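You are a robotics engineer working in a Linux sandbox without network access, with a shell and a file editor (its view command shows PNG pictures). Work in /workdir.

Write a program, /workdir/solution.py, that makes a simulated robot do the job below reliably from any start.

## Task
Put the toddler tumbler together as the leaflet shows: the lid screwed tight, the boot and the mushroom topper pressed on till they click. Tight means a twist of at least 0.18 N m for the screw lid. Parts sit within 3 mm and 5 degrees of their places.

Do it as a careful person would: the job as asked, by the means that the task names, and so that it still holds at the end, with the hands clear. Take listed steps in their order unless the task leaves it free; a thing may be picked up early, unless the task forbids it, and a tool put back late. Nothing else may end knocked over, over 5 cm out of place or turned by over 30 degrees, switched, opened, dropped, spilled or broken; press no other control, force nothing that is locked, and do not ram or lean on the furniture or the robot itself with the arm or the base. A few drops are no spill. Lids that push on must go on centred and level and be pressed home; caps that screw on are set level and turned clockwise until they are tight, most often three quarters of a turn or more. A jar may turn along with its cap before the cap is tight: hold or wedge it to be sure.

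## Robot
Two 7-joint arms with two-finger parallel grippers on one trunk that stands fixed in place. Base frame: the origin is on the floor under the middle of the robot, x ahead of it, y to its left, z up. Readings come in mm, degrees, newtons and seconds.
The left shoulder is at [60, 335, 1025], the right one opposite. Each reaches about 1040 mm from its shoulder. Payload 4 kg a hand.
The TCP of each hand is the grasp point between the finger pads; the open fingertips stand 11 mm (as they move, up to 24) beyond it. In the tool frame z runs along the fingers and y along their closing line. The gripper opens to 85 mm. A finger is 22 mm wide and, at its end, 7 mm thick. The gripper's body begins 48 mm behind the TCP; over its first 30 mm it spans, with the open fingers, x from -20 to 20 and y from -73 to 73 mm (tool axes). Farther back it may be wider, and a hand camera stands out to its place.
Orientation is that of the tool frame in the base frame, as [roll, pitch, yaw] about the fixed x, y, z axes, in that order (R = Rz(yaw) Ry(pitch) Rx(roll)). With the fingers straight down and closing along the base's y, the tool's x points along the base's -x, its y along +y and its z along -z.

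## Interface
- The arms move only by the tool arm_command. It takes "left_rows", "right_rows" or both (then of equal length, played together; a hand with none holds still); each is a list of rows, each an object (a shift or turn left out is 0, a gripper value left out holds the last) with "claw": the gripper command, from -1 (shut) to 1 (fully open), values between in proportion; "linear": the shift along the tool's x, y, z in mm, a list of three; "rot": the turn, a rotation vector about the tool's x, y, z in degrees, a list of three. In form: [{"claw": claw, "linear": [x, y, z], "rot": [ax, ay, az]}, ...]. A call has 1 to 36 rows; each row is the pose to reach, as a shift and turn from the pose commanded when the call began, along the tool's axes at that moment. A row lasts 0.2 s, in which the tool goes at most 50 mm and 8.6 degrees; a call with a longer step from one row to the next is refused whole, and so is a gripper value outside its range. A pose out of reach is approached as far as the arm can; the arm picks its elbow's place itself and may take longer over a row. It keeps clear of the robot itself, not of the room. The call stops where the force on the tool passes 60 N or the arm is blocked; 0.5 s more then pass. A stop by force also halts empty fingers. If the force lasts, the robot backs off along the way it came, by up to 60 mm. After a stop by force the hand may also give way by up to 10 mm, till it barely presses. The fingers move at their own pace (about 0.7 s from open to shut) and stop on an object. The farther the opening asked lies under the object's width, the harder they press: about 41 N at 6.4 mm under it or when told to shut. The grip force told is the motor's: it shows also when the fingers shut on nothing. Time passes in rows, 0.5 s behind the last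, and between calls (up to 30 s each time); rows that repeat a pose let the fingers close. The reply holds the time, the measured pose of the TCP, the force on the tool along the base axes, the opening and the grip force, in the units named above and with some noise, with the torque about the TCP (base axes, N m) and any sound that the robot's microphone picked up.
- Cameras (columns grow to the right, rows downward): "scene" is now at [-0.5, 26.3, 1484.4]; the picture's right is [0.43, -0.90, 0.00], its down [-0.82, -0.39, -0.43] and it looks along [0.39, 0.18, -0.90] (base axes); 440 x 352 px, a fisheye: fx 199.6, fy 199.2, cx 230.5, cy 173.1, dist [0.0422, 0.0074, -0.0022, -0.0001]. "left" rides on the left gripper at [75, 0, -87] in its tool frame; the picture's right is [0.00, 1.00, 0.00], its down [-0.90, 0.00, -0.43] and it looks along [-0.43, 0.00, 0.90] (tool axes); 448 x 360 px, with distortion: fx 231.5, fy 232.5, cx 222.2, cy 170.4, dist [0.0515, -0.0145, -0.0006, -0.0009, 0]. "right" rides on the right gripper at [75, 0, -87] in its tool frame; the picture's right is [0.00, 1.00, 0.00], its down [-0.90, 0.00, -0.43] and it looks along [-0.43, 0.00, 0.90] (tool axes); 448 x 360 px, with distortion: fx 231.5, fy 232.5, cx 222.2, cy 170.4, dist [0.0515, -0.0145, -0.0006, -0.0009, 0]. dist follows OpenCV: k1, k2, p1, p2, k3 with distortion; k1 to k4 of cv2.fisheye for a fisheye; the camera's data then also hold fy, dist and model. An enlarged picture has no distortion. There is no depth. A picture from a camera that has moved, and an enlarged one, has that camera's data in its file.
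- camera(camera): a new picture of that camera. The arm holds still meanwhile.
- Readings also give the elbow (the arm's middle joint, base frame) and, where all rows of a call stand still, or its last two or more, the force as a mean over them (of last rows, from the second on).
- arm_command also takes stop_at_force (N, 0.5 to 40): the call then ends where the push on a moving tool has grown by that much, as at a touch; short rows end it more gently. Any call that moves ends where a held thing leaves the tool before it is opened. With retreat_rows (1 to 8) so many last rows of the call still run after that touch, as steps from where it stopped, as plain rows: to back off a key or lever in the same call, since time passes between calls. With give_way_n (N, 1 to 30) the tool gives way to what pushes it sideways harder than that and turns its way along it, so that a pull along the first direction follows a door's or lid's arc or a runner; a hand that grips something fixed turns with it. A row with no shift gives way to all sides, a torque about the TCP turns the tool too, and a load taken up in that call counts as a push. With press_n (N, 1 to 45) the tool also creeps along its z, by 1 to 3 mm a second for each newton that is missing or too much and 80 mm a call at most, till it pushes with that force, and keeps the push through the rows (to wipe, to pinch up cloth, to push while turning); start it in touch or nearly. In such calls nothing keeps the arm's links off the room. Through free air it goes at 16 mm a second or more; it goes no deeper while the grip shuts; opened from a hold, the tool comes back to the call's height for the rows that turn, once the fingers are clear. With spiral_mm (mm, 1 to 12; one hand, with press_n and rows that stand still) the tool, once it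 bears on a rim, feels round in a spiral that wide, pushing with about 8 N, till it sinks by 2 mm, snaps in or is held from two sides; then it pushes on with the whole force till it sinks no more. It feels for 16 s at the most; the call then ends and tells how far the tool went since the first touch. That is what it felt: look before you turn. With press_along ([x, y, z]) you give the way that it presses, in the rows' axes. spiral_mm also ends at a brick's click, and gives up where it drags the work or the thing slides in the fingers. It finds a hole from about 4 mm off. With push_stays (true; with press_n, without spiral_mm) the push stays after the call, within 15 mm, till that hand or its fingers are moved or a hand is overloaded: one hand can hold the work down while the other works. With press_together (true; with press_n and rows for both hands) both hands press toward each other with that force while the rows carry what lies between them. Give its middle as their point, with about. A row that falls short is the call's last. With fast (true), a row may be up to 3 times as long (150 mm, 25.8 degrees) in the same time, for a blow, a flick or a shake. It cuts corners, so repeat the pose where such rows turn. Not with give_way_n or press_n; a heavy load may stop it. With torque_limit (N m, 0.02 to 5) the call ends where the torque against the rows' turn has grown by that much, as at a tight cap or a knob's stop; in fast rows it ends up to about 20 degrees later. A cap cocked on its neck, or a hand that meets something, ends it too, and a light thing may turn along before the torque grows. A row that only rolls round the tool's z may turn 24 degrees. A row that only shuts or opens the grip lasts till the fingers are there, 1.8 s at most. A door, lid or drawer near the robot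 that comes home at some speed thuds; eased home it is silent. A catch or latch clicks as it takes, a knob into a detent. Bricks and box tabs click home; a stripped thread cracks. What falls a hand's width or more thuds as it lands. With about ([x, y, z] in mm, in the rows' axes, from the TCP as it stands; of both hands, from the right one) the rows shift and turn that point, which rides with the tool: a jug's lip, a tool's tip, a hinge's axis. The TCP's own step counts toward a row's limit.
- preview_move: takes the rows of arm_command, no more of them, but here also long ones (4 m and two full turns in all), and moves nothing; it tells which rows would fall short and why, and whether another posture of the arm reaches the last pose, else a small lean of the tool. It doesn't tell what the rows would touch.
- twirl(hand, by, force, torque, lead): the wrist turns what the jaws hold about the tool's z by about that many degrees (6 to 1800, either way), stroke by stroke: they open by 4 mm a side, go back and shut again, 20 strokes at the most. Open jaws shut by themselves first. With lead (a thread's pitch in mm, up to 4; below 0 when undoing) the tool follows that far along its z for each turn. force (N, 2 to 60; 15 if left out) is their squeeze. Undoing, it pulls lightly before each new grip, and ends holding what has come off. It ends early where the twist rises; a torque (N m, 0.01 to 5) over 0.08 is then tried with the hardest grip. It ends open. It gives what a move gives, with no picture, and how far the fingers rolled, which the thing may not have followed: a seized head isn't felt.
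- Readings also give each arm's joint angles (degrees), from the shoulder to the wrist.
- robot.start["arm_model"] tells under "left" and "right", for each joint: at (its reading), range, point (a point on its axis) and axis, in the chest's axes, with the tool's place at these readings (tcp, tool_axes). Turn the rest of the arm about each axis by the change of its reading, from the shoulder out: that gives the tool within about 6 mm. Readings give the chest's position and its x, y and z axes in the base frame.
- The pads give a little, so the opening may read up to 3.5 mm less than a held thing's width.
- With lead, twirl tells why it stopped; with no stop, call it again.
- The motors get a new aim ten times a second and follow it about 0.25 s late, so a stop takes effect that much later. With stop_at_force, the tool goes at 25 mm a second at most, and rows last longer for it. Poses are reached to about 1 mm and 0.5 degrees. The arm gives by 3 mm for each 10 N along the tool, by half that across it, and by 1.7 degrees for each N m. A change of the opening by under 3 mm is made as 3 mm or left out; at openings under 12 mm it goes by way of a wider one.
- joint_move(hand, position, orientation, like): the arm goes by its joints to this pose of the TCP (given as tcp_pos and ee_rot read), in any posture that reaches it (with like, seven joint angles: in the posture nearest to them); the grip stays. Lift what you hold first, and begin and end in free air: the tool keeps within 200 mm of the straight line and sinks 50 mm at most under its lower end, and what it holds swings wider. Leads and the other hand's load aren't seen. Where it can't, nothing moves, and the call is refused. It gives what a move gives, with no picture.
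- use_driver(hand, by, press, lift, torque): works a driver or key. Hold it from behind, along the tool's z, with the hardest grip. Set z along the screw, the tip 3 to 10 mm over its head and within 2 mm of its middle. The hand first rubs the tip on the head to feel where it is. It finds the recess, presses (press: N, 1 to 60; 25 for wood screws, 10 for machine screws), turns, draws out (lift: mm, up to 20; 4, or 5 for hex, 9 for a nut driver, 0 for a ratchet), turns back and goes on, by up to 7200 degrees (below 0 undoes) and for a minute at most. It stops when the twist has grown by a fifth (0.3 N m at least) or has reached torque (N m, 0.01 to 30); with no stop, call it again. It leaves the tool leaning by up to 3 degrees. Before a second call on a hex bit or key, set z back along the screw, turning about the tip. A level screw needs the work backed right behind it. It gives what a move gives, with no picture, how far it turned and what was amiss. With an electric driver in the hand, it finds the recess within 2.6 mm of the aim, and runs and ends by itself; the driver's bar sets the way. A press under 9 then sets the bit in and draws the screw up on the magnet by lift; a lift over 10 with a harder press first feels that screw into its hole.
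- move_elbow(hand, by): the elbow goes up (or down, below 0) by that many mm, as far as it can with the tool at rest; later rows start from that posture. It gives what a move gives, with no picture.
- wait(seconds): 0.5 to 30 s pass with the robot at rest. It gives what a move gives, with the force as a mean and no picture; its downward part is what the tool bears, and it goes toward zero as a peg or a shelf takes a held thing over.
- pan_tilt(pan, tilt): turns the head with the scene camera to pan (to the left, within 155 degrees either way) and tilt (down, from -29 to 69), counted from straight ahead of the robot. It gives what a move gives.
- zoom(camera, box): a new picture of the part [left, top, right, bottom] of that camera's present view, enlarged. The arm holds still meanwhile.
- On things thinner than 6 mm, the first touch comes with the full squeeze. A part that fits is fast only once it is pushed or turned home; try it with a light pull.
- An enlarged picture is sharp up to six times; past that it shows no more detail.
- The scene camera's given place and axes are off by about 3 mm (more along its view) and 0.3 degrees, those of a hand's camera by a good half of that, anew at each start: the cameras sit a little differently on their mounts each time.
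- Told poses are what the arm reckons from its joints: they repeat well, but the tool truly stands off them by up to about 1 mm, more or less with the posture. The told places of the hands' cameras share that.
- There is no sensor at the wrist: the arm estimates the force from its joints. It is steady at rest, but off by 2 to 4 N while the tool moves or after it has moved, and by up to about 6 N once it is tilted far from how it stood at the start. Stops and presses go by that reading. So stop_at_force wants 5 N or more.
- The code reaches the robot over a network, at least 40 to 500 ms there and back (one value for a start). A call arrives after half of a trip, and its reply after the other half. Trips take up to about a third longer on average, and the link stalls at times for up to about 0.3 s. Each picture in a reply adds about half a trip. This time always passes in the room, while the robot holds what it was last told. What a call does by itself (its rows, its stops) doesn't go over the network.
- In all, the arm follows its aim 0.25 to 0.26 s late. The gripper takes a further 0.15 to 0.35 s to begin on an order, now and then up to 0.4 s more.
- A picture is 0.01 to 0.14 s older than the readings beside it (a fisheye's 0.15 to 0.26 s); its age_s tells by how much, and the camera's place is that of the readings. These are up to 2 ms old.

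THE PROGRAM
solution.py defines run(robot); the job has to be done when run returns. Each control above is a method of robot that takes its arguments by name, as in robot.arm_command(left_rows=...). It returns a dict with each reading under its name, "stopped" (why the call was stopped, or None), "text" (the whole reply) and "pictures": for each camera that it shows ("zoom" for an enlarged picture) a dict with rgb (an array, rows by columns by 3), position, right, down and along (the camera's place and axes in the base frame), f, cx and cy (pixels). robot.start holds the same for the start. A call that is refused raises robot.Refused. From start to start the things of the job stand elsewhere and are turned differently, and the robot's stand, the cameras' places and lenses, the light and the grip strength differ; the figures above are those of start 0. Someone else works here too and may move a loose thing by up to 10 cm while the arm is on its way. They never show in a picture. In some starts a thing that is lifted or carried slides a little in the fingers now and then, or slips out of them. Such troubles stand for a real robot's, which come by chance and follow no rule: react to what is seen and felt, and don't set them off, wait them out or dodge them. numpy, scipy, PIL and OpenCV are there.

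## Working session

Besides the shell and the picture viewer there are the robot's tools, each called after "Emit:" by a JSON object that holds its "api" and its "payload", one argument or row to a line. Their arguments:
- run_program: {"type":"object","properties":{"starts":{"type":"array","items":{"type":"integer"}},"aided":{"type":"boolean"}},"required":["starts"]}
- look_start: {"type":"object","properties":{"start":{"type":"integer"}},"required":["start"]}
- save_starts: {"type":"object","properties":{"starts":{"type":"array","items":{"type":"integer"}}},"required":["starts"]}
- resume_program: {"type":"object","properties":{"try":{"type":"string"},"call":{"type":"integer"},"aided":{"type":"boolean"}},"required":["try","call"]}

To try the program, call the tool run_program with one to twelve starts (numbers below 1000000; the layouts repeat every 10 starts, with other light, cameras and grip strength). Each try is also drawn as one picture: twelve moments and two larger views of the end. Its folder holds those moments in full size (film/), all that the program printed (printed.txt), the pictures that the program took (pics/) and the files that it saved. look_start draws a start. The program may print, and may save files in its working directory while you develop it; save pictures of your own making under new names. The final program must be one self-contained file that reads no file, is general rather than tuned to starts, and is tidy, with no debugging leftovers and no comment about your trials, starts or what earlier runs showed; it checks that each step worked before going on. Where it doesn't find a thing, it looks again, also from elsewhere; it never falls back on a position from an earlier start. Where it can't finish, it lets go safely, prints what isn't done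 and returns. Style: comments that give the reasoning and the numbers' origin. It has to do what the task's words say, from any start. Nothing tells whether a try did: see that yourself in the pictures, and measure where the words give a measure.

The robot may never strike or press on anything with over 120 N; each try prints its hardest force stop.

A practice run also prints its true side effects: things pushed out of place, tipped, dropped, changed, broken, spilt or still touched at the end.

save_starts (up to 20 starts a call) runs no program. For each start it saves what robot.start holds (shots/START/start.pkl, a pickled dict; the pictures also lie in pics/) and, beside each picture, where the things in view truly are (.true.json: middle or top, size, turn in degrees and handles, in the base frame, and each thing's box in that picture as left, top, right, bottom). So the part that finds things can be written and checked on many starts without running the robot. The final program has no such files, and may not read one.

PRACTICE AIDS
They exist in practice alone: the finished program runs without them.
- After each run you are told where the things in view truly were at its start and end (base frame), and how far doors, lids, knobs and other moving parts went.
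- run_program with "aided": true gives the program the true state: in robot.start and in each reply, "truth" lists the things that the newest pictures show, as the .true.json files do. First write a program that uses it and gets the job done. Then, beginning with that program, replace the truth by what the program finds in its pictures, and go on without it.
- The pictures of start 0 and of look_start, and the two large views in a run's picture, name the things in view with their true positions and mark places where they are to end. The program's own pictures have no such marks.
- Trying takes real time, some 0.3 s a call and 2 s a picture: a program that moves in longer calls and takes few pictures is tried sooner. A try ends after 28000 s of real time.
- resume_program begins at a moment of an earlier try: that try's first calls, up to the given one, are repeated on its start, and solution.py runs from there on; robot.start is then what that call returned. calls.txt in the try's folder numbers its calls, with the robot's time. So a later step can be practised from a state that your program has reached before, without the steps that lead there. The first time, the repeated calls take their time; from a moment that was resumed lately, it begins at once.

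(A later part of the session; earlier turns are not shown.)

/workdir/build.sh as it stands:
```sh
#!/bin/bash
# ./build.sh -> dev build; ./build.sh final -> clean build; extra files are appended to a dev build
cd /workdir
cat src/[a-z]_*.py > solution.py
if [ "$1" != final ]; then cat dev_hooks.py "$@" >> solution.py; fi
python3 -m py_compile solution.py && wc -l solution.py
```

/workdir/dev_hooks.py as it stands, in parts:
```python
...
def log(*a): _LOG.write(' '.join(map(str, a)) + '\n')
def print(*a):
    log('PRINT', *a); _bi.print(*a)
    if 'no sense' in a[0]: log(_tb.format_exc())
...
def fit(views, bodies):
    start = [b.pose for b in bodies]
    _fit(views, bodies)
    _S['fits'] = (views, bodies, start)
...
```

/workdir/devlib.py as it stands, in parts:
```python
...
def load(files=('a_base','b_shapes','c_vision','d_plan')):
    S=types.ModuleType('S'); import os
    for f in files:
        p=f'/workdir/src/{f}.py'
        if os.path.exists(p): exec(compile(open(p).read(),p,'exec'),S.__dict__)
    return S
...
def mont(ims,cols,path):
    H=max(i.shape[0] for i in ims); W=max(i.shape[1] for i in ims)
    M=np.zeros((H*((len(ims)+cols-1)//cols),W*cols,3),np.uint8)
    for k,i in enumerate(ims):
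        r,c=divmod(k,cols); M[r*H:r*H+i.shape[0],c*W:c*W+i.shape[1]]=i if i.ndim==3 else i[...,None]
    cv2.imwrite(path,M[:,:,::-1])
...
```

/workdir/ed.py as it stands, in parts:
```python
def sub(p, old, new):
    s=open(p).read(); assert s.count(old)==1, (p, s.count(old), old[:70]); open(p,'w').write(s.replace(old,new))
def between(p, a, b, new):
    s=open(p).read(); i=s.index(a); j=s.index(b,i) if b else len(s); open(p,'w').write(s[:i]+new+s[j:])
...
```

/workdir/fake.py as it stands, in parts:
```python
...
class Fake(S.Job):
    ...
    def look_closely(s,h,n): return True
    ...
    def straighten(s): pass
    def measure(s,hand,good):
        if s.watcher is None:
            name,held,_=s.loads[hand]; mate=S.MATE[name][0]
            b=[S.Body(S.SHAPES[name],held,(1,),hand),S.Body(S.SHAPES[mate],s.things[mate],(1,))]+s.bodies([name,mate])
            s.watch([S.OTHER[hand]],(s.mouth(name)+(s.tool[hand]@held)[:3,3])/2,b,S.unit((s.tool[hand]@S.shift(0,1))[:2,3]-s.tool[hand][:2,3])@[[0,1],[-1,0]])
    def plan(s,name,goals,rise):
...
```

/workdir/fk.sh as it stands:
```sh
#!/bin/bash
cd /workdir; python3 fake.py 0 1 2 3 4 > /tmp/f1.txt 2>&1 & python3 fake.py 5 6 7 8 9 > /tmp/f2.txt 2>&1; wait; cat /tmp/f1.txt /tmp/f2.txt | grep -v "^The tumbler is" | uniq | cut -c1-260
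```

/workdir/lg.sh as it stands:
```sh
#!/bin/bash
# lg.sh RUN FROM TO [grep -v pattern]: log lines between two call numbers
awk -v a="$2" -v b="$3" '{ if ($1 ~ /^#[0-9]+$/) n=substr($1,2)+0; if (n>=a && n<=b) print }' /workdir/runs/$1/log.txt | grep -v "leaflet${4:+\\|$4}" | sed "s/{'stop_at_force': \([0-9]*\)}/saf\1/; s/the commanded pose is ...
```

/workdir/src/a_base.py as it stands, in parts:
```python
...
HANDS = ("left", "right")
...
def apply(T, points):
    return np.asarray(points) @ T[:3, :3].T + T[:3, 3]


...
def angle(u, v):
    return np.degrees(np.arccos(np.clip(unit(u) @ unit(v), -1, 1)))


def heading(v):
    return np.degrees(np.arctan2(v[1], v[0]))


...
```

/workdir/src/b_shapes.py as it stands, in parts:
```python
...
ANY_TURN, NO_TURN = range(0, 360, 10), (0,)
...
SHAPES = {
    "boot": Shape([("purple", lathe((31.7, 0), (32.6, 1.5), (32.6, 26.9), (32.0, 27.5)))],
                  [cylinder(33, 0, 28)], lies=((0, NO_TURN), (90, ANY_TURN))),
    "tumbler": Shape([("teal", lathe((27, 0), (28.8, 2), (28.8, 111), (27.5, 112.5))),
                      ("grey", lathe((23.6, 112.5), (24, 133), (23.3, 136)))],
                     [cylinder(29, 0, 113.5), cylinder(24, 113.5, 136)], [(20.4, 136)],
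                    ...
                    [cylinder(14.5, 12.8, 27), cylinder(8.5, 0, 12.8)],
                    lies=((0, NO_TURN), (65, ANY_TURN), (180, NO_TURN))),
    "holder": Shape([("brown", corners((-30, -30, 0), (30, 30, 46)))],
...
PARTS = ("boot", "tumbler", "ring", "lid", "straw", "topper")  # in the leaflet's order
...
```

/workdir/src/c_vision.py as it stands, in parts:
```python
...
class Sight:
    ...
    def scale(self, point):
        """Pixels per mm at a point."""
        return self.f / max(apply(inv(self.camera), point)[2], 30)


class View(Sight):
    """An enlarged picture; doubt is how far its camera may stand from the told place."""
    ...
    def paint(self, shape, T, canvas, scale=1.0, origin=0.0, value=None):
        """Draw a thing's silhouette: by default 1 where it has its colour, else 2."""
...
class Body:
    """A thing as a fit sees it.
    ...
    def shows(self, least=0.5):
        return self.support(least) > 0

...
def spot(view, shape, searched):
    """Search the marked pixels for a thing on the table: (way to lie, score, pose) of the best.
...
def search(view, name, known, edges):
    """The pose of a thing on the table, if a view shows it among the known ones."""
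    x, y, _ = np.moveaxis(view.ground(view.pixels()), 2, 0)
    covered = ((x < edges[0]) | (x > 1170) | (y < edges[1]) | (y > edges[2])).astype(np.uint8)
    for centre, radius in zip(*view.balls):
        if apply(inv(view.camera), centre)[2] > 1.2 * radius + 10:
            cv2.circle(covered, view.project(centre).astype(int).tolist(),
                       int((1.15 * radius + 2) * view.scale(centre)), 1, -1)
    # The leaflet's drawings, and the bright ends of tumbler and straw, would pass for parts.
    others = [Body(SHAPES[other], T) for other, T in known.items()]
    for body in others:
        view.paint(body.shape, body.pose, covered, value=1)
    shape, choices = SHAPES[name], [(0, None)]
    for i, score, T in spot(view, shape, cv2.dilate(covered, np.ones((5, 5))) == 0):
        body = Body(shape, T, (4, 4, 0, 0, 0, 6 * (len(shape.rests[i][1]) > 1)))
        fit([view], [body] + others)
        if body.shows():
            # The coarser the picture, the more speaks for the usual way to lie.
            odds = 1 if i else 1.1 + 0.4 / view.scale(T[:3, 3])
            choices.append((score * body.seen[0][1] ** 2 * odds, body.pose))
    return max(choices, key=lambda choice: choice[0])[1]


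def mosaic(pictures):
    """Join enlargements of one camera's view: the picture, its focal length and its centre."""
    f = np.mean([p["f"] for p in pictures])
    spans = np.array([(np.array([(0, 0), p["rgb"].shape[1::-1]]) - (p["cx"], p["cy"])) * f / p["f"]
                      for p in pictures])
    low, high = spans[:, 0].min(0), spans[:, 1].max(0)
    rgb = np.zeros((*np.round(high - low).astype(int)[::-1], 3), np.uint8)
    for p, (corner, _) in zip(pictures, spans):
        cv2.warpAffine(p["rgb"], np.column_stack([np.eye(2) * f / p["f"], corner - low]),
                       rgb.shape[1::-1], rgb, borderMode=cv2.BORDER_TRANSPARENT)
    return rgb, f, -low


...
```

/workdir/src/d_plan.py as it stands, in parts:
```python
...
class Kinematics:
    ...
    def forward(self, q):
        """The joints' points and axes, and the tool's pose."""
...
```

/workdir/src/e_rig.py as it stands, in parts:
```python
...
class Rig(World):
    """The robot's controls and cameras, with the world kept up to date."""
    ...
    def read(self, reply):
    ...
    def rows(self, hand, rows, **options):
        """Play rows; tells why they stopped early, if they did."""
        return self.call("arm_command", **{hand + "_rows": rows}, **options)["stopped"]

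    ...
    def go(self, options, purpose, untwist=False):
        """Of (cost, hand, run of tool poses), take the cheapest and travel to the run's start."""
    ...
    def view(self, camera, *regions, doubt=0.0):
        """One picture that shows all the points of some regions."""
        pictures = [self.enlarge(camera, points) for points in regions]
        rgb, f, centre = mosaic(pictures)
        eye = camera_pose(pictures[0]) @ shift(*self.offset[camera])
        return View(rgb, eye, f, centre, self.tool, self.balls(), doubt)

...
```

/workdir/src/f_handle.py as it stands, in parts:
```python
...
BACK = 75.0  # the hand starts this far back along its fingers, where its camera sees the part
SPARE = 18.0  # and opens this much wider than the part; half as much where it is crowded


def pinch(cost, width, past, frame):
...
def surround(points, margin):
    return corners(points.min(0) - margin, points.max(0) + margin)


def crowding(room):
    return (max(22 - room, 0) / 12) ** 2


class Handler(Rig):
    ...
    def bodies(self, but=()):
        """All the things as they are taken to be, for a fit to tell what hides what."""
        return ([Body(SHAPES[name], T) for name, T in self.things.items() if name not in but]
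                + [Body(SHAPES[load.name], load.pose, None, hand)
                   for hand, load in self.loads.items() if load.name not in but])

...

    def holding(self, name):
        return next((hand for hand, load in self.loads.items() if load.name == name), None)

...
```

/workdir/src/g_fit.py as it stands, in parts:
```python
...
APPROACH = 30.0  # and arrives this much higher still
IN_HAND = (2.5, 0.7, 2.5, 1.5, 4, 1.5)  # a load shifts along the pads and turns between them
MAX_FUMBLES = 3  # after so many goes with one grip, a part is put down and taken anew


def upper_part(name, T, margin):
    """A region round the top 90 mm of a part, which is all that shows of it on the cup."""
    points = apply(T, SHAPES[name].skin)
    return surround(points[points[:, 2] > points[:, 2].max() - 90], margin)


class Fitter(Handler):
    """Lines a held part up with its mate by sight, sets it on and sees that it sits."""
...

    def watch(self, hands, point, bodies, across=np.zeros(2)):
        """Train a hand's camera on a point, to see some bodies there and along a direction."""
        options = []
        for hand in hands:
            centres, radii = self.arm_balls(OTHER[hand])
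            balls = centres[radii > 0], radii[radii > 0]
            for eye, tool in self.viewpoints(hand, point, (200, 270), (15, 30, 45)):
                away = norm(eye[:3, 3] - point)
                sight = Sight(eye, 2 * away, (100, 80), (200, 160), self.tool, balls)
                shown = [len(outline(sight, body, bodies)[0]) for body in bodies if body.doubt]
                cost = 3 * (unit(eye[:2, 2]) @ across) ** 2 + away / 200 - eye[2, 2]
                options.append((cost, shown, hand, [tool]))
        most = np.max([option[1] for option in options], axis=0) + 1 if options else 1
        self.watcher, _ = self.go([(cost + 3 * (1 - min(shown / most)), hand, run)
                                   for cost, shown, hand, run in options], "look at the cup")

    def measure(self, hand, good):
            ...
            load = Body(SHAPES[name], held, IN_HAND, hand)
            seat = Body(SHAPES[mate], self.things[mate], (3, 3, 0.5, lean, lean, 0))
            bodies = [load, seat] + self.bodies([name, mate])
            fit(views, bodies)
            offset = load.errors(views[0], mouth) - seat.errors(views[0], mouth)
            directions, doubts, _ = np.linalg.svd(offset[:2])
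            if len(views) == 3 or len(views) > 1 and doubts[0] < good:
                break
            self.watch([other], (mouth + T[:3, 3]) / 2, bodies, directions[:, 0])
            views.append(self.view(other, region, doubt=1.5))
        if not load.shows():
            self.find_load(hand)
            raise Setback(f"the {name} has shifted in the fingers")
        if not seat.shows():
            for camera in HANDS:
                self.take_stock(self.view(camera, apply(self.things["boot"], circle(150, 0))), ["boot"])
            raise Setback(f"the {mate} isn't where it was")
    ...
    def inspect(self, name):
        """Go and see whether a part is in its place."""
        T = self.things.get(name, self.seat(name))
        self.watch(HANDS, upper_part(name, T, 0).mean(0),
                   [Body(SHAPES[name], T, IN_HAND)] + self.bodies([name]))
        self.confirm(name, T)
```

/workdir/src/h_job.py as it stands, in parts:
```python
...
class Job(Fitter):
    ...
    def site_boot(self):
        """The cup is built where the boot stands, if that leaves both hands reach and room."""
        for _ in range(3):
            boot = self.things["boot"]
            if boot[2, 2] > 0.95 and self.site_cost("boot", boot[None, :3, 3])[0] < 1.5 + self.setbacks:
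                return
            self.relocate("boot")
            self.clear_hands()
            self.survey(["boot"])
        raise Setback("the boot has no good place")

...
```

View /workdir/runs/029_start29/film.png

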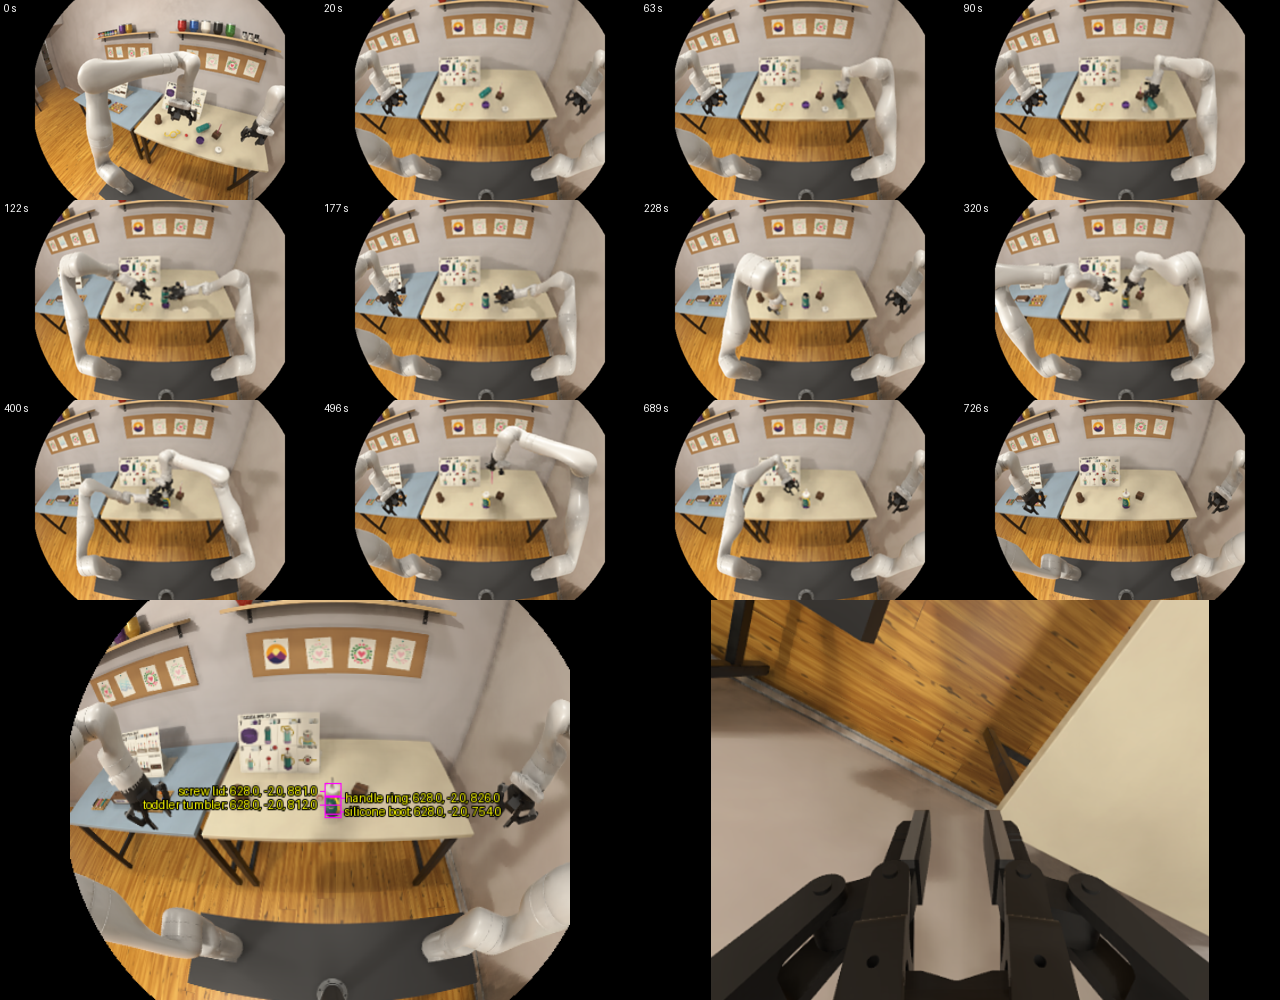

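```bash
cd /workdir && W=200 ./lg.sh 029_start29 286 370 'survey t=|^>plan' | cut -c1-210
```

```text
#286 555.0 joint l dev0 p[620.1,192.4,967.3] F[-2.7,1.5,0.2] T-0.04/-0.26 op46.8/0.0 
#287 559.2 joint l dev3 p[563.4,110.2,817.7] F[-1.0,-0.9,1.7] T0.44/-0.17 op46.8/0.0 
>look_closely left topper t=559.2 #287
v32 topper mid [632.94 125.61 753.5 ] tilt 0.0 moved [0. 0. 0.] rot [0. 0. 0.] seen [[0,0]] TRUE [632.0,125.0,753.0] tilt 0 yaw 124.0
>plan topper 50.08501160232947 t=559.2 #288
plan left tool z [ 0.32 -0.12 -0.94] in part: z [ 0.32 -0.12 -0.94] x [-0.88 0.32 -0.34] at [-5.08 1.85 28.85] lift 45.0 open 47.0 q [ 4. 40. -23. 99. -146. -27. -28.]
#289 561.7 arm_c l claw47 p[563.5,110.3,817.8] F[-0.7,-0.9,1.6] T0.45/-0.18 op46.8/0.1 
#290 564.6 joint l dev1 p[557.1,164.2,800.6] F[-1.6,-0.4,0.9] T0.18/-0.07 op46.8/0.0 
#291 567.4 joint l dev2 p[604.1,136.2,839.0] F[-2.5,-0.1,0.0] T0.19/-0.08 op46.8/0.2 
>look_closely left topper t=567.4 #291
v33 topper mid [630.04 126.44 753.5 ] tilt 0.0 moved [0. 0. 0.] rot [0. 0. 0.] seen [[0,0]] TRUE [632.0,125.0,753.0] tilt 0 yaw 124.0
>take topper t=567.4 #292
#293 569.0 arm_c l claw47 p[603.9,136.1,839.0] F[-2.5,-0.3,-0.2] T0.2/-0.08 op46.8/0.0 
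#294 571.3 arm_c l x8 saf9 p[613.4,132.1,802.1] F[-2.0,-0.8,1.8] T0.3/-0.09 op46.8/0.1 
>last_look left topper t=571.3 #294
v34 topper mid [630.22 126.28 753.02] tilt 0.2 moved [ 0.18 -0.16 -0.48] rot [-0.14 -0.11 -0.01] seen [[108.7,0.84]] TRUE [632.0,125.0,753.0] tilt 0 yaw 124.0
#296 574.4 arm_c l x9 saf9 p[625.6,128.4,769.2] F[-1.5,0.2,0.8] T0.03/-0.08 op46.8/0.2 
#297 576.0 arm_c l claw23 p[625.3,128.5,769.4] F[-1.5,0.6,1.8] T0.02/-0.08 op25.2/5.7 
#298 577.6 arm_c l x4 p[624.6,128.5,814.2] F[-0.7,-0.4,-0.8] T0.1/-0.07 op25.2/5.2 
>insert topper t=577.6 #298
>carry left 50.08501160232947 t=577.6 #298
!! moved topper [632.0,125.0,799.0] -> [724.0,90.0,753.0] 65
#299 579.4 joint l dev22 p[636.9,98.8,858.0] F[-1.5,-0.8,1.5] T0.12/0.09 op22.7/0.0 stopped (left hand): the held thing left the tool; one
<step cpu 3.7
PRINT Setback: the topper slipped out of the fingers.
#300 582.9 joint l dev3 p[778.6,190.4,1088.8] F[-1.9,0.0,-0.3] T0.35/0.08 op22.7/0.0 
#301 586.2 joint l dev2 p[640.2,267.1,1118.3] F[0.2,0.0,-0.9] T0.15/0.06 op22.7/0.0 
#302 589.6 joint l dev4 p[329.1,480.6,1080.0] F[1.0,-0.1,1.2] T-0.11/0.19 op22.7/0.0 
>step topper t=589.6 #302
>survey t=589.6 #302
>fetch topper 50.08501160232947 t=589.6 #305
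>plan topper 50.08501160232947 t=589.6 #305
plan left tool z [ 0.17 -0.3 -0.94] in part: z [ 0.17 -0.3 -0.94] x [-0.47 0.81 -0.34] at [-2.7 4.68 28.85] lift 45.0 open 47.0 q [ 21. 51. 19. 70. -39. 52. -109.]
#306 594.1 arm_c l claw47 p[329.6,480.4,1080.0] F[1.1,-0.4,1.4] T-0.11/0.2 op46.8/0.0 
#307 598.6 joint l dev0 p[567.1,346.8,991.2] F[-1.7,0.6,1.1] T0.03/-0.01 op46.8/0.0 
#308 603.0 joint l dev0 p[696.9,114.4,839.4] F[-2.1,1.6,0.0] T-0.04/0.0 op46.8/0.1 
>look_closely left topper t=603.0 #308
v35 topper mid [721.64 93.61 753.44] tilt 65.0 moved [0. 0. 0.] rot [-0. -0. -0.] seen [[0,0]] TRUE [724.0,90.0,753.0] tilt 65 yaw 101.0
>plan topper 50.08501160232947 t=603.0 #309
plan left tool z [ 0.64 -0.31 -0.71] in part: z [ 0. -0.34 -0.94] x [-0. 0.94 -0.34] at [-0. 5.41 28.85] lift 45.0 open 47.0 q [ 1. 47. -21. 111. -11. -21. 28.]
#310 606.0 arm_c l claw47 p[696.9,114.7,839.6] F[-2.1,1.3,0.2] T-0.03/0.01 op46.8/0.1 
#311 610.3 joint l dev2 p[692.5,149.6,809.7] F[-1.9,-0.8,0.8] T0.24/0.12 op46.8/0.0 
#312 614.5 joint l dev3 p[668.4,128.4,847.1] F[-0.8,-0.8,-1.7] T0.43/0.06 op46.8/0.0 
#313 615.9 joint l dev1 p[663.1,121.6,817.3] F[-1.8,0.2,0.6] T0.29/0.08 op46.8/0.0 
>look_closely left topper t=615.9 #313
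v36 topper mid [723.72 90.95 753.44] tilt 65.0 moved [0. 0. 0.] rot [0. 0. 0.] seen [[0,0]] TRUE [724.0,90.0,753.0] tilt 65 yaw 101.0
>plan topper 50.08501160232947 t=615.9 #314
plan left tool z [ 0.69 -0.13 -0.71] in part: z [-0. -0.34 -0.94] x [ 0. 0.94 -0.34] at [ 0. 5.41 28.85] lift 45.0 open 47.0 q [ 11. 47. -21. 110. -45. -31. 41.]
#315 619.4 arm_c l claw47 p[663.2,121.4,817.7] F[-1.6,0.1,0.5] T0.3/0.08 op46.8/0.1 
#316 622.2 joint l dev1 p[660.4,103.4,818.0] F[-0.6,-0.7,1.0] T0.31/0.07 op46.8/0.0 
>look_closely left topper t=622.2 #316
v37 topper mid [723.53 91.01 753.44] tilt 65.0 moved [0. 0. 0.] rot [-0. -0. -0.] seen [[0,0]] TRUE [724.0,90.0,753.0] tilt 65 yaw 101.0
>take topper t=622.2 #317
#318 623.7 arm_c l claw47 p[660.3,103.0,818.1] F[-0.5,-0.4,1.3] T0.29/0.08 op46.8/0.0 
#319 626.1 arm_c l x8 saf9 p[687.9,97.5,788.9] F[-0.1,0.3,2.0] T0.2/0.06 op46.8/0.1 
>last_look left topper t=626.1 #319
v38 topper mid [724.13 91.06 753.2 ] tilt 64.9 moved [ 0.6 0.06 -0.24] rot [-0.02 0.1 -0.07] seen [[109.06,0.87]] TRUE [724.0,90.0,753.0] tilt 65 yaw 101.0
#321 629.1 arm_c l x9 saf9 p[711.8,93.8,764.7] F[-1.4,0.1,1.8] T0.25/0.07 op46.8/0.0 
#322 630.5 arm_c l claw23 p[711.7,93.9,765.2] F[-1.7,0.2,2.1] T0.25/0.07 op24.8/5.2 
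#323 632.1 arm_c l x4 p[712.2,93.6,810.2] F[-1.0,0.6,-0.4] T0.16/0.0 op24.8/4.9 
<fetch cpu 5.3
>insert topper t=632.1 #323
>carry left 50.08501160232947 t=632.1 #323
#324 637.7 joint l dev1 p[762.3,108.7,918.9] F[0.2,0.6,-0.3] T0.26/0.01 op24.8/5.4 
!! moved topper [774.0,110.0,906.0] -> [729.0,34.0,754.0] 122
#325 640.2 joint l dev15 p[709.2,76.7,948.6] F[-0.7,-0.7,0.2] T0.22/0.02 op22.7/0.0 stopped (left hand): the held thing left the tool; one heard: thud
<step cpu 6.0
PRINT Setback: the topper slipped out of the fingers.
!! moved topper [729.0,34.0,754.0] -> [694.0,53.0,754.0] 122
#326 643.8 joint l dev1 p[867.3,188.0,1212.6] F[-1.7,0.1,-0.2] T0.38/-0.06 op22.7/0.0 
#327 647.2 joint l dev1 p[721.3,261.8,1189.1] F[-2.1,-1.0,1.2] T0.51/-0.12 op22.7/0.1 
#328 650.8 joint l dev2 p[329.4,480.2,1080.4] F[0.2,-0.7,-0.3] T0.04/-0.09 op22.7/0.1 
>step topper t=650.8 #328
>survey t=650.8 #328
>fetch topper 50.08501160232947 t=650.8 #331
>plan topper 50.08501160232947 t=650.8 #331
NO PLAN
>relocate topper t=650.8 #331
>fetch topper 40 t=650.8 #331
>plan topper 40 t=650.8 #331
NO PLAN
PRINT Setback: neither hand can get at the topper.
>step topper t=650.8 #331
>survey t=650.8 #331
>fetch topper 50.08501160232947 t=650.8 #334
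>plan topper 50.08501160232947 t=650.8 #334
plan left tool z [-0.15 -0.43 -0.89] in part: z [ 0.4 -0.9 -0.17] x [-0.07 0.16 -0.98] at [-8.48 19.04 17.68] lift 200.0 open 38.0 q [ 13. 67. 16. 37. -41. 86. -17.]
#335 657.5 arm_c l claw38 p[329.8,480.2,1080.3] F[0.2,-0.4,-0.4] T0.03/-0.12 op38.2/0.1 
#336 661.6 joint l dev2 p[699.5,92.1,838.6] F[-1.3,1.9,-0.1] T-0.01/-0.07 op38.2/0.0 
>look_closely left topper t=661.6 #336
v39 topper mid [676.18 48.33 753.57] tilt 65.0 moved [-9.8 -2.69 0.13] rot [-0.02 0.02 -0. ] seen [[104.92,0.29]] TRUE [694.0,53.0,754.0] tilt 122 yaw -110.0
PRINT Setback: the topper is no longer where it was.
#338 666.2 joint l dev4 p[329.7,480.0,1079.7] F[1.3,0.3,1.0] T-0.02/-0.16 op38.2/0.1 
>step topper t=666.2 #338
>survey t=666.2 #338
>fetch topper 50.08501160232947 t=666.2 #341
>plan topper 50.08501160232947 t=666.2 #341
NO PLAN
>relocate topper t=666.2 #341
>fetch topper 40 t=666.2 #341
>plan topper 40 t=666.2 #341
NO PLAN
PRINT Setback: neither hand can get at the topper.
>step topper t=666.2 #341
>survey t=666.2 #341
>fetch topper 50.08501160232947 t=666.2 #344
>plan topper 50.08501160232947 t=666.2 #344
plan left tool z [-0.15 -0.43 -0.89] in part: z [ 0.4 -0.9 -0.17] x [ 0.07 -0.16 0.98] at [-8.48 19.04 17.68] lift 200.0 open 38.0 q [ 4. 68. -16. 36. -12. 81. 154.]
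#345 673.4 arm_c l claw38 p[329.8,480.1,1079.8] F[1.7,0.2,0.9] T-0.02/-0.18 op38.2/0.1 
#346 677.5 joint l dev0 p[513.8,410.5,1042.4] F[-1.1,0.5,0.9] T0.07/-0.05 op38.2/0.0 
#347 681.6 joint l dev3 p[646.8,266.5,954.9] F[-1.6,1.6,0.9] T-0.01/-0.27 op38.2/0.0 
#348 685.8 joint l dev3 p[700.2,93.0,839.1] F[-1.8,1.5,-0.2] T-0.01/-0.13 op38.2/0.1 
>look_closely left topper t=685.8 #348
v40 topper mid [692.33 53.35 753.5 ] tilt 0.0 moved [0. 0. 0.] rot [ 0. 0. -0.] seen [[0,0]] TRUE [694.0,53.0,754.0] tilt 122 yaw -110.0
>plan topper 50.08501160232947 t=685.8 #349
plan left tool z [ 0.06 -0.34 -0.94] in part: z [ 0.06 -0.34 -0.94] x [-0.16 0.93 -0.34] at [-0.94 5.32 28.85] lift 110.0 open 47.0 q [ 5. 56. -18. 61. -4. 56. -112.]
#350 689.2 arm_c l claw47 p[700.0,92.7,838.8] F[-1.5,1.5,0.2] T-0.02/-0.12 op46.8/0.1 
#351 693.6 joint l dev0 p[699.0,87.5,838.4] F[-0.4,0.4,0.0] T-0.03/-0.09 op46.8/0.0 
#352 697.9 joint l dev1 p[696.4,85.8,837.7] F[-1.2,0.5,0.7] T-0.05/-0.05 op46.8/0.1 
#353 702.2 joint l dev1 p[692.6,84.1,838.5] F[-2.0,0.9,-0.1] T0.02/-0.14 op46.8/0.0 
#354 707.2 joint l dev3 p[687.1,84.2,839.0] F[-0.9,0.5,-0.2] T-0.03/-0.14 op46.8/0.1 
>look_closely left topper t=707.2 #354
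v41 topper mid [693.43 54.72 753.44] tilt 65.0 moved [0. 0. 0.] rot [ 0. -0. -0.] seen [[0,0]] TRUE [694.0,53.0,754.0] tilt 122 yaw -110.0
>plan topper 50.08501160232947 t=707.2 #355
plan left tool z [-0.18 -0.41 -0.89] in part: z [-0.13 -0.63 -0.77] x [-0.16 -0.75 0.64] at [ 2.35 11.08 27.49] lift 45.0 open 47.0 q [ 4. 75. -31. 23. 4. 89. -56.]
#356 710.5 arm_c l claw47 p[687.1,84.2,839.1] F[-1.1,0.3,-0.2] T-0.03/-0.12 op46.8/0.0 
#357 714.3 joint l dev2 p[710.0,92.7,836.5] F[-0.1,0.7,-0.1] T0.08/-0.13 op46.8/0.0 
>look_closely left topper t=714.3 #357
v42 topper mid [694.35 54.21 753.43] tilt 65.0 moved [ 0.92 -0.51 -0. ] rot [ 0. -0.01 0. ] seen [[90.21,0.47]] TRUE [694.0,53.0,754.0] tilt 122 yaw -110.0
<fetch cpu 3.9
<step cpu 4.6
PRINT Setback: the topper is no longer where it was.
#359 718.1 joint l dev5 p[590.2,400.6,1060.3] F[-1.0,-0.5,-1.2] T-0.02/-0.07 op46.8/0.1 
#360 721.6 joint l dev2 p[330.0,479.8,1080.1] F[0.7,-0.1,0.0] T-0.04/-0.02 op46.8/0.1 
>step topper t=721.6 #360
>survey t=721.6 #360
>fetch topper 50.08501160232947 t=721.6 #363
>plan topper 50.08501160232947 t=721.6 #363
NO PLAN
>relocate topper t=721.6 #363
>fetch topper 40 t=721.6 #363
>plan topper 40 t=721.6 #363
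NO PLAN
PRINT Setback: neither hand can get at the topper.
>step topper t=721.6 #363
>survey t=721.6 #363
>fetch topper 50.08501160232947 t=721.6 #366
>plan topper 50.08501160232947 t=721.6 #366
NO PLAN
>relocate topper t=721.6 #366
>fetch topper 40 t=721.6 #366
>plan topper 40 t=721.6 #366
NO PLAN
PRINT Setback: neither hand can get at the topper.
PRINT Not done: topper.
END boot [628.0,-2.0,754.0] 0 | tumbler [628.0,-2.0,812.0] 0 | ring [628.0,-2.0,826.0] 0 | lid [628.0,-2.0,881.0] 0 | straw [628.0,-2.0,842.0] 0 | topper [694.0,53.0,754.0] 122
real 824 cpu 63 sim 721.6 calls 366
```

```bash
cd /workdir && grep -a "topper \[" runs/029_start29/log.txt | tail -7 | grep -o "topper \[[^|]*" ; grep -a -h "moved topper\|moved lid\|moved straw\|moved ring\|moved boot" runs/0[12]*/log.txt | cut -c1-110 | sort | uniq | head -20; python3 - <<'E'
from devlib import *
ims=[]
for n in (35,36,39,40,41,42):
    v,b,t=pickle.load(open(glob.glob(f'/workdir/runs/029_start29/v{n:03d}_*.pkl')[0],'rb'))
    ims.append(v[0][0])
mont(ims,3,'m.png')
E
```

```text
topper [686, 50, 753] e[-8, -3, -1] [ 492. -634.  566.]
topper [686, 51, 753] e[-8, -2, -1] [ 492. -634.  566.]
topper [686, 51, 753] e[-8, -2, -1] [ 492. -634.  566.]
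topper [686, 51, 753] e[-8, -2, -1] [ 492. -634.  566.]
topper [686, 50, 753] e[-8, -3, -1] [ 492. -634.  566.]
topper [686, 50, 753] e[-8, -3, -1] [ 492. -634.  566.]
topper [694.0, 53.0, 754.0] 122
      !! moved boot [551.0, -292.0, 955.0] -> [330.0, -481.0, 1064.0] 20
      !! moved boot [596.0, 1.0, 794.0] -> [551.0, -292.0, 955.0] 14
      !! moved boot [643.0, 5.0, 754.0] -> [644.0, 5.0, 798.0] 0
      !! moved boot [644.0, 4.0, 754.0] -> [644.0, 4.0, 798.0] 0
      !! moved boot [644.0, 4.0, 798.0] -> [644.0, 3.0, 754.0] 0
      !! moved boot [644.0, 5.0, 798.0] -> [643.0, 5.0, 754.0] 0
      !! moved boot [646.0, 2.0, 797.0] -> [596.0, 1.0, 794.0] 0
      !! moved boot [675.0, 21.0, 798.0] -> [680.0, 24.0, 754.0] 0
      !! moved boot [676.0, 21.0, 754.0] -> [675.0, 21.0, 798.0] 0
      !! moved boot [676.0, 23.0, 754.0] -> [720.0, -4.0, 754.0] 0
      !! moved lid [580.0, -160.0, 757.0] -> [589.0, -177.0, 757.0] 0
      !! moved ring [1016.0, 464.0, 750.0] -> [1017.0, 480.0, 710.0] 0
      !! moved ring [609.0, 245.0, 757.0] -> [578.0, 316.0, 757.0] 67
      !! moved ring [771.0, -133.0, 835.0] -> [801.0, -179.0, 765.0] 79
      !! moved ring [801.0, -179.0, 765.0] -> [795.0, -183.0, 757.0] 67
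      !! moved ring [930.0, 164.0, 1162.0] -> [962.0, 185.0, 1164.0] 108
      !! moved ring [939.0, 127.0, 1189.0] -> [930.0, 164.0, 1162.0] 74
      !! moved ring [941.0, 187.0, 1160.0] -> [1016.0, 464.0, 750.0] 58
      !! moved ring [962.0, 185.0, 1164.0] -> [941.0, 187.0, 1160.0] 98
      !! moved topper [328.0, 483.0, 1069.0] -> [460.0, 548.0, 1100.0] 14
```

View /workdir/m.png

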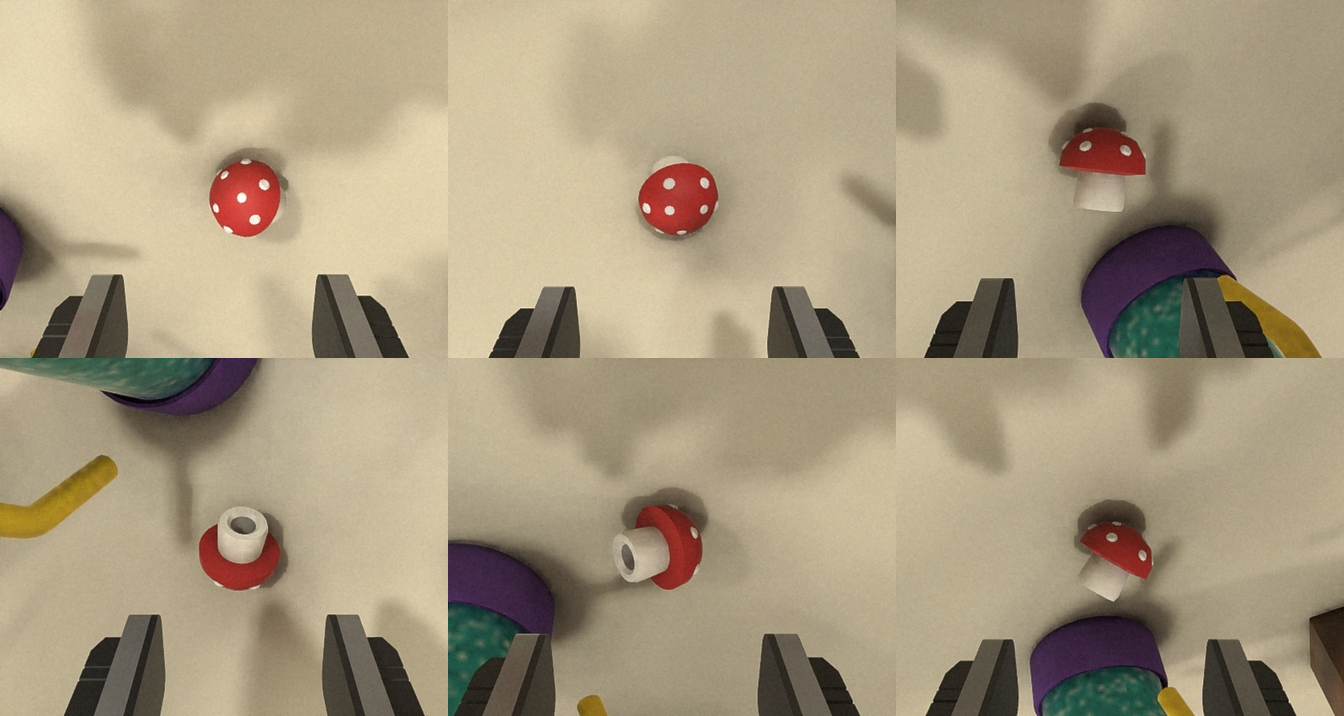

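```bash
cd /workdir && grep -a -h -o "topper \[[^|]*\] -> \[[0-9., -]*75[0-9].0\] [0-9]*\|topper .*TRUE \[[0-9., -]*75[0-9].0\] tilt [0-9]*" runs/0*/log.txt | awk '{print $NF}' | sort -n | uniq -c; cat t4.py | head -50; cat ed.py; cat lg.sh
```

```text
     49 0
      5 65
      6 122
      1 146
      1 177
      2 180
from t3 import *
ims=[]; res={}
for s in STARTS:
    d=data(s); T=truth(S,d); t0=time.time()
    v=S.mosaic(d['tiles'],doubt=0)
    e=S.table_edges(v)
    F=S.search(v,['leaflet','stand','holder','tumbler','boot','ring','topper'],{},e)
    if 'holder' in F: F['straw']=F['holder']@S.shift(z=6)
    F.update(S.search(v,['lid'],F,e)); res[s]=F
    line=[]
    for n in S.SHAPES:
        if n not in F: line.append(n+' MISSING'); continue
        if n=='straw' or n not in T: continue
        m=S.SHAPES[n].middle*(n!='leaflet')+(np.array([0,0,-34])-S.SHAPES[n].middle)*(n=='ring')
        x=S.apply(F[n],m)-S.apply(T[n],m)
        line.append(f"{n[:4]} {x[0]:3.0f} {x[1]:3.0f} a{S.angle(F[n][:3,2],T[n][:3,2]):.0f}"+(f" y{S.rotvec(F[n]@S.inv(T[n]))[2]:.0f}" if n=='leaflet' else ''))
    print(s,np.round(e),' | '.join(line),round(time.time()-t0,1))
    ims.append(draw(v,[S.Body(S.SHAPES[n],P,1) for n,P in F.items()])[:350,:800])
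pickle.dump(res,open('data/found.pkl','wb'))
mont(ims[:8],2,'/tmp/m1.png')
def sub(p, old, new):
    s=open(p).read(); assert s.count(old)==1, (p, s.count(old), old[:70]); open(p,'w').write(s.replace(old,new))
def between(p, a, b, new):
    s=open(p).read(); i=s.index(a); j=s.index(b,i) if b else len(s); open(p,'w').write(s[:i]+new+s[j:])
A,B,C,D,E,F,G,J=['/workdir/src/'+n+'.py' for n in ('a_base','b_shapes','c_vision','d_plan','e_rig','f_handle','g_fit','h_job')]
H='/workdir/dev_hooks.py'
#!/bin/bash
# lg.sh RUN FROM TO [grep -v pattern]: log lines between two call numbers
awk -v a="$2" -v b="$3" '{ if ($1 ~ /^#[0-9]+$/) n=substr($1,2)+0; if (n>=a && n<=b) print }' /workdir/runs/$1/log.txt | grep -v "leaflet${4:+\\|$4}" | sed "s/{'stop_at_force': \([0-9]*\)}/saf\1/; s/the commanded pose is now the measured//; s/stopped in row \([0-9]*\) ([a-z]* hand):/STOP\1/; s/^ *//; s/, /,/g; s/  */ /g" | cut -c1-${W:-170}
```

```bash
cd /workdir && python3 - <<'E'
from ed import *
sub(B,'''                    lies=((0, NO_TURN), (65, ANY_TURN), (180, NO_TURN))),''','''                    # Fallen, it lies on stem and rim, or anywhere on the slope of its cap.
                    lies=((0, NO_TURN), *[(tilt, ANY_TURN) for tilt in (65, 102, 122, 146, 163)],
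                          (180, NO_TURN))),''')
between(C,'''    shape, choices = SHAPES[name], [(0, None)]''','''def mosaic''','''    shape, choices = SHAPES[name], [(0, None)]
    searched = cv2.dilate(covered, np.ones((5, 5))) == 0
    for i, score, T in spot(view, shape, searched):
        body = Body(shape, T, (4, 4, 0, 0, 0, 6 * (len(shape.rests[i][1]) > 1)))
        fit([view], [body] + others)
        drawn = (view.paint(shape, body.pose, np.zeros_like(covered)) == 1) & searched
        if body.shows() and drawn.any():
            # The coarser the picture, the more speaks for the usual way to lie.
            odds = 1 if i else 1.1 + 0.4 / view.scale(T[:3, 3])
            filled = view.like[shape.colour][drawn].mean()
            choices.append((score * filled * body.seen[0][1] ** 2 * odds, body.pose))
    return max(choices, key=lambda choice: choice[0])[1]


''')
E
cat > t12.py <<'E'
"""re-run search on saved look pictures"""
from devlib import *
import time
S=load(('a_base','b_shapes','c_vision'))
def views(p):
    v,b,t=pickle.load(open(p,'rb'))
    return [S.View(rgb,cam,f,c,fr,balls,d) for rgb,cam,f,c,fr,balls,d in v],b,t
if __name__=='__main__':
  for p in sorted(sum([glob.glob(a) for a in sys.argv[1:]],[])):
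    v,b,t=views(p); name=b[0][0]
    if name not in t: continue
    known={n:T for n,T,d,c in b[1:] if n and not c}
    t0=time.time(); T=S.search(v[0],name,known,(490,-630,570)); tr=t[name]
    if T is None: print(p[-24:],name,'NONE',tr['tilt']); continue
    mid=S.apply(T,(0,0,-34) if name=='ring' else S.SHAPES[name].middle); e=mid-tr['centre']; tilt=S.angle(T[:3,2],S.Z)
    if '-v' in sys.argv or S.norm(e)>4.5 or abs(tilt-tr['tilt'])>8: print(p[-24:],name,e.round(1),'tilt',round(tilt),tr['tilt'],'head',round(S.heading(T[:3,2])),round(time.time()-t0,1))
E
python3 t12.py 'runs/029_start29/v03[2-9]_look.pkl' 'runs/029_start29/v04*_look.pkl' -v; python3 t12.py 'runs/029_start2[0-8]/v*_look.pkl' | grep -v "last_look\|straw"
```

```text
29_start29/v032_look.pkl topper [0.9 0.6 0.5] tilt 0 0 head -17 0.4
29_start29/v033_look.pkl topper [-2.   1.4  0.5] tilt 0 0 head 129 0.4
29_start29/v035_look.pkl topper [-2.4  3.6  0.4] tilt 65 65 head 154 0.3
29_start29/v036_look.pkl topper [-0.3  1.   0.4] tilt 65 65 head 169 0.3
29_start29/v037_look.pkl topper [-0.5  1.   0.4] tilt 65 65 head 169 0.3
29_start29/v039_look.pkl topper [1.  1.7 0.1] tilt 122 122 head 0 0.3
29_start29/v040_look.pkl topper [-1.5  0.6  0.1] tilt 122 122 head -2 0.3
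29_start29/v041_look.pkl topper [-0.4  2.8  0.1] tilt 122 122 head 3 0.3
29_start29/v042_look.pkl topper [1.2 1.9 0.1] tilt 122 122 head 0 0.3
```

```bash
cd /workdir && python3 - <<'E'
from ed import *
s=open(G).read()
i=s.index('    def watch('); j=s.index('    def measure(')
watch=s[i:j]; open(G,'w').write(s[:i]+s[j:])
watch=watch.replace('''        self.watcher, _ = self.go([(cost + 3 * (1 - min(shown / most)), hand, run)
                                   for cost, shown, hand, run in options], "look at the cup")
''','''        return self.go([(cost + 3 * (1 - min(shown / most)), hand, run)
                        for cost, shown, hand, run in options], "take a close look")[0]

    def watch_part(self, name, T):
        """Train the better placed hand's camera on a part that is thought to be at pose T."""
        return self.watch(HANDS, upper_part(name, T, 0).mean(0),
                          [Body(SHAPES[name], T, IN_HAND)] + self.bodies([name]))
''')
sub(F,'    def holding(self, name):',watch+'    def holding(self, name):')
sub(G,'''def upper_part(name, T, margin):
    """A region round the top 90 mm of a part, which is all that shows of it on the cup."""
    points = apply(T, SHAPES[name].skin)
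    return surround(points[points[:, 2] > points[:, 2].max() - 90], margin)


''','')
sub(F,'def crowding(room):','''def upper_part(name, T, margin):
    """A region round the top 90 mm of a part, which is all that shows of it on the cup."""
    points = apply(T, SHAPES[name].skin)
    return surround(points[points[:, 2] > points[:, 2].max() - 90], margin)


def crowding(room):''')
sub(G,'''IN_HAND = (2.5, 0.7, 2.5, 1.5, 4, 1.5)  # a load shifts along the pads and turns between them
''','')
sub(F,'''SPARE = 18.0  # and opens this much wider than the part; half as much where it is crowded
''','''SPARE = 18.0  # and opens this much wider than the part; half as much where it is crowded
IN_HAND = (2.5, 0.7, 2.5, 1.5, 4, 1.5)  # a load shifts along the pads and turns between them
''')
sub(G,"            self.watch([other], (mouth","            self.watcher = self.watch([other], (mouth")
sub(G,'''        self.watch(HANDS, upper_part(name, T, 0).mean(0),
                   [Body(SHAPES[name], T, IN_HAND)] + self.bodies([name]))
''','''        self.watch_part(name, T)
''')
sub(F,'''        for _ in range(3):
            plan = self.plan(name, goals, rise)
            if plan is None:
                return False
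''','''        for looks in range(4):
            plan = self.plan(name, goals, rise)
            if plan is None:
                # The head's picture is too coarse to be sure how a fallen part lies.
                if looks or self.look_closely(self.watch_part(name, self.things[name]), name):
                    return False
                continue
''')
sub('/workdir/fake.py',"            s.watch([S.OTHER","            s.watcher=s.watch([S.OTHER")
E
cat > dev_drop.py <<'E'

# ---- staged drops (dev only)
_D = {'rng': None, 'plan': {}, 'legs': 0}
def _drop(self, hand):
    load = self.loads[hand]; rng = _D['rng']; a = rng.uniform(0, 6.28)
    v = self.tool[hand][:3, :3].T @ np.array([np.cos(a), np.sin(a), 0.3]) * rng.uniform(0, DROP_SPEED)
    log('      !! DROP', load.name, (self.tool[hand] @ load.pose)[:3, 3].round().tolist())
    claw = min((load.opening + 14) / 42.5 - 1, 1)
    self.rows(hand, [{'claw': claw, 'linear': (v * max(i - 1, 0)).tolist()} for i in range(1, 5)])
def _due(self, hand):
    if _D['rng'] is None:
        _D['rng'] = np.random.default_rng(int(abs(self.mount['left'][0, 3] * 1000) + abs(self.offset['left'][0]) * 1e5) + DROP_SEED)
        _D['plan'] = {n: int(_D['rng'].choice(DROP_WHEN)) for n in PARTS if _D['rng'].random() < DROP.get(n, 0)}
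        log('DROPS', _D['plan'])
    if hand in self.loads and self.loads[hand].name in _D['plan']:
        n = self.loads[hand].name; _D['plan'][n] -= 1
        if _D['plan'][n] < 0:
            del _D['plan'][n]; _drop(self, hand)
_swing = Rig.swing_to
def swing_to(self, hand, T, q, halvings=3):
    if hand in self.loads and halvings == 3:
        _due(self, hand)
        half = (self.joints[hand] + q) / 2
        if self.loads[hand].name in _D['plan'] and _D['plan'][self.loads[hand].name] == 0:
            _swing(self, hand, self.arms[hand].forward(half)[2][0], half, 2)
        _due(self, hand)
    return _swing(self, hand, T, q, halvings)
Rig.swing_to = swing_to
_measure = Job.measure
def measure(self, hand, good):
    _due(self, hand); return _measure(self, hand, good)
Job.measure = measure
E
cat > cfg.py <<'E'
DROP = dict(boot=.7, tumbler=.4, ring=.5, lid=.6, straw=.6, topper=.8); DROP_WHEN = [0, 0, 1, 1, 1, 2, 3]; DROP_SPEED = 20; DROP_SEED = 0
E
./fk.sh | cut -c1-200; ./build.sh cfg.py dev_drop.py
```

```text
0 boot l -20 r24 o18 3s | tumb l 65 r15 o18 1s | ring l -40 x43 r17 o18 1s | lid l -20 r37 o18 1s | stra r -15 r60 o18 2s | topp l -20 r41 o18 1s legs 73 cup [580.  30.] 16
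1 tumb l 65 r53 o18 1s | ring l -40 x43 r17 o18 1s | lid l -20 r24 o18 2s | stra r -30 r60 o18 1s | topp l -20 r17 o18 1s legs 60 cup [569. 174.] 13
2 tumb l 65 r60 o18 1s | ring l 90 x64 r60 o18 1s | lid r -20 r18 o18 1s | stra r -30 r60 o18 2s | topp r -20 r17 o18 1s legs 61 cup [565.  39.] 13
3 tumb l 65 r8 o18 1s | ring l -40 x-44 r60 o18 2s | lid l -20 r40 o18 1s | stra r -15 r60 o18 2s | topp r -20 r19 o18 1s legs 54 cup [572.  46.] 14
4 boot r -20 r28 o18 2s | tumb r -65 r60 o18 1s | ring l -55 x43 r4 o18 1s | lid r -20 r39 o18 1s | stra r -15 r60 o18 2s | topp l -20 r20 o18 1s legs 66 cup [595.  -0.] 17
5 tumb l -65 r16 o18 0s | ring l -25 x-44 r60 o18 2s | lid l -20 r51 o18 1s | stra r -15 r60 o18 2s | topp l -20 r49 o18 1s legs 55 cup [593. -51.] 11
6 tumb r 80 r34 o18 0s | ring l -40 x-44 r44 o18 2s | lid l -20 r48 o18 1s | stra l -30 r60 o18 2s | topp l -20 r60 o18 1s legs 62 cup [600.  43.] 15
7 tumb r 65 r19 o18 1s | ring l -40 x-44 r60 o18 2s | lid l -20 r55 o18 1s | stra r -30 r60 o18 2s | topp l -20 r60 o18 1s legs 53 cup [606.  10.] 12
8 tumb l 80 r17 o18 0s | ring l -25 x-44 r58 o18 2s | lid l -20 r38 o18 1s | stra r -30 r60 o18 2s | topp l -20 r59 o18 1s legs 57 cup [623.  10.] 11
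Setback: the tumbler had to be laid down afresh.
9 tumbler NOPLAN | tumb r 95 r23 o18 2s | tumb r 80 r55 o18 1s | ring l -40 x-44 r60 o18 3s | lid r -20 r53 o18 2s | stra r -30 r60 o18 2s | topp l -20 r60 o18 1s legs 73 cup [624.   2.] 18
2125 solution.py
```

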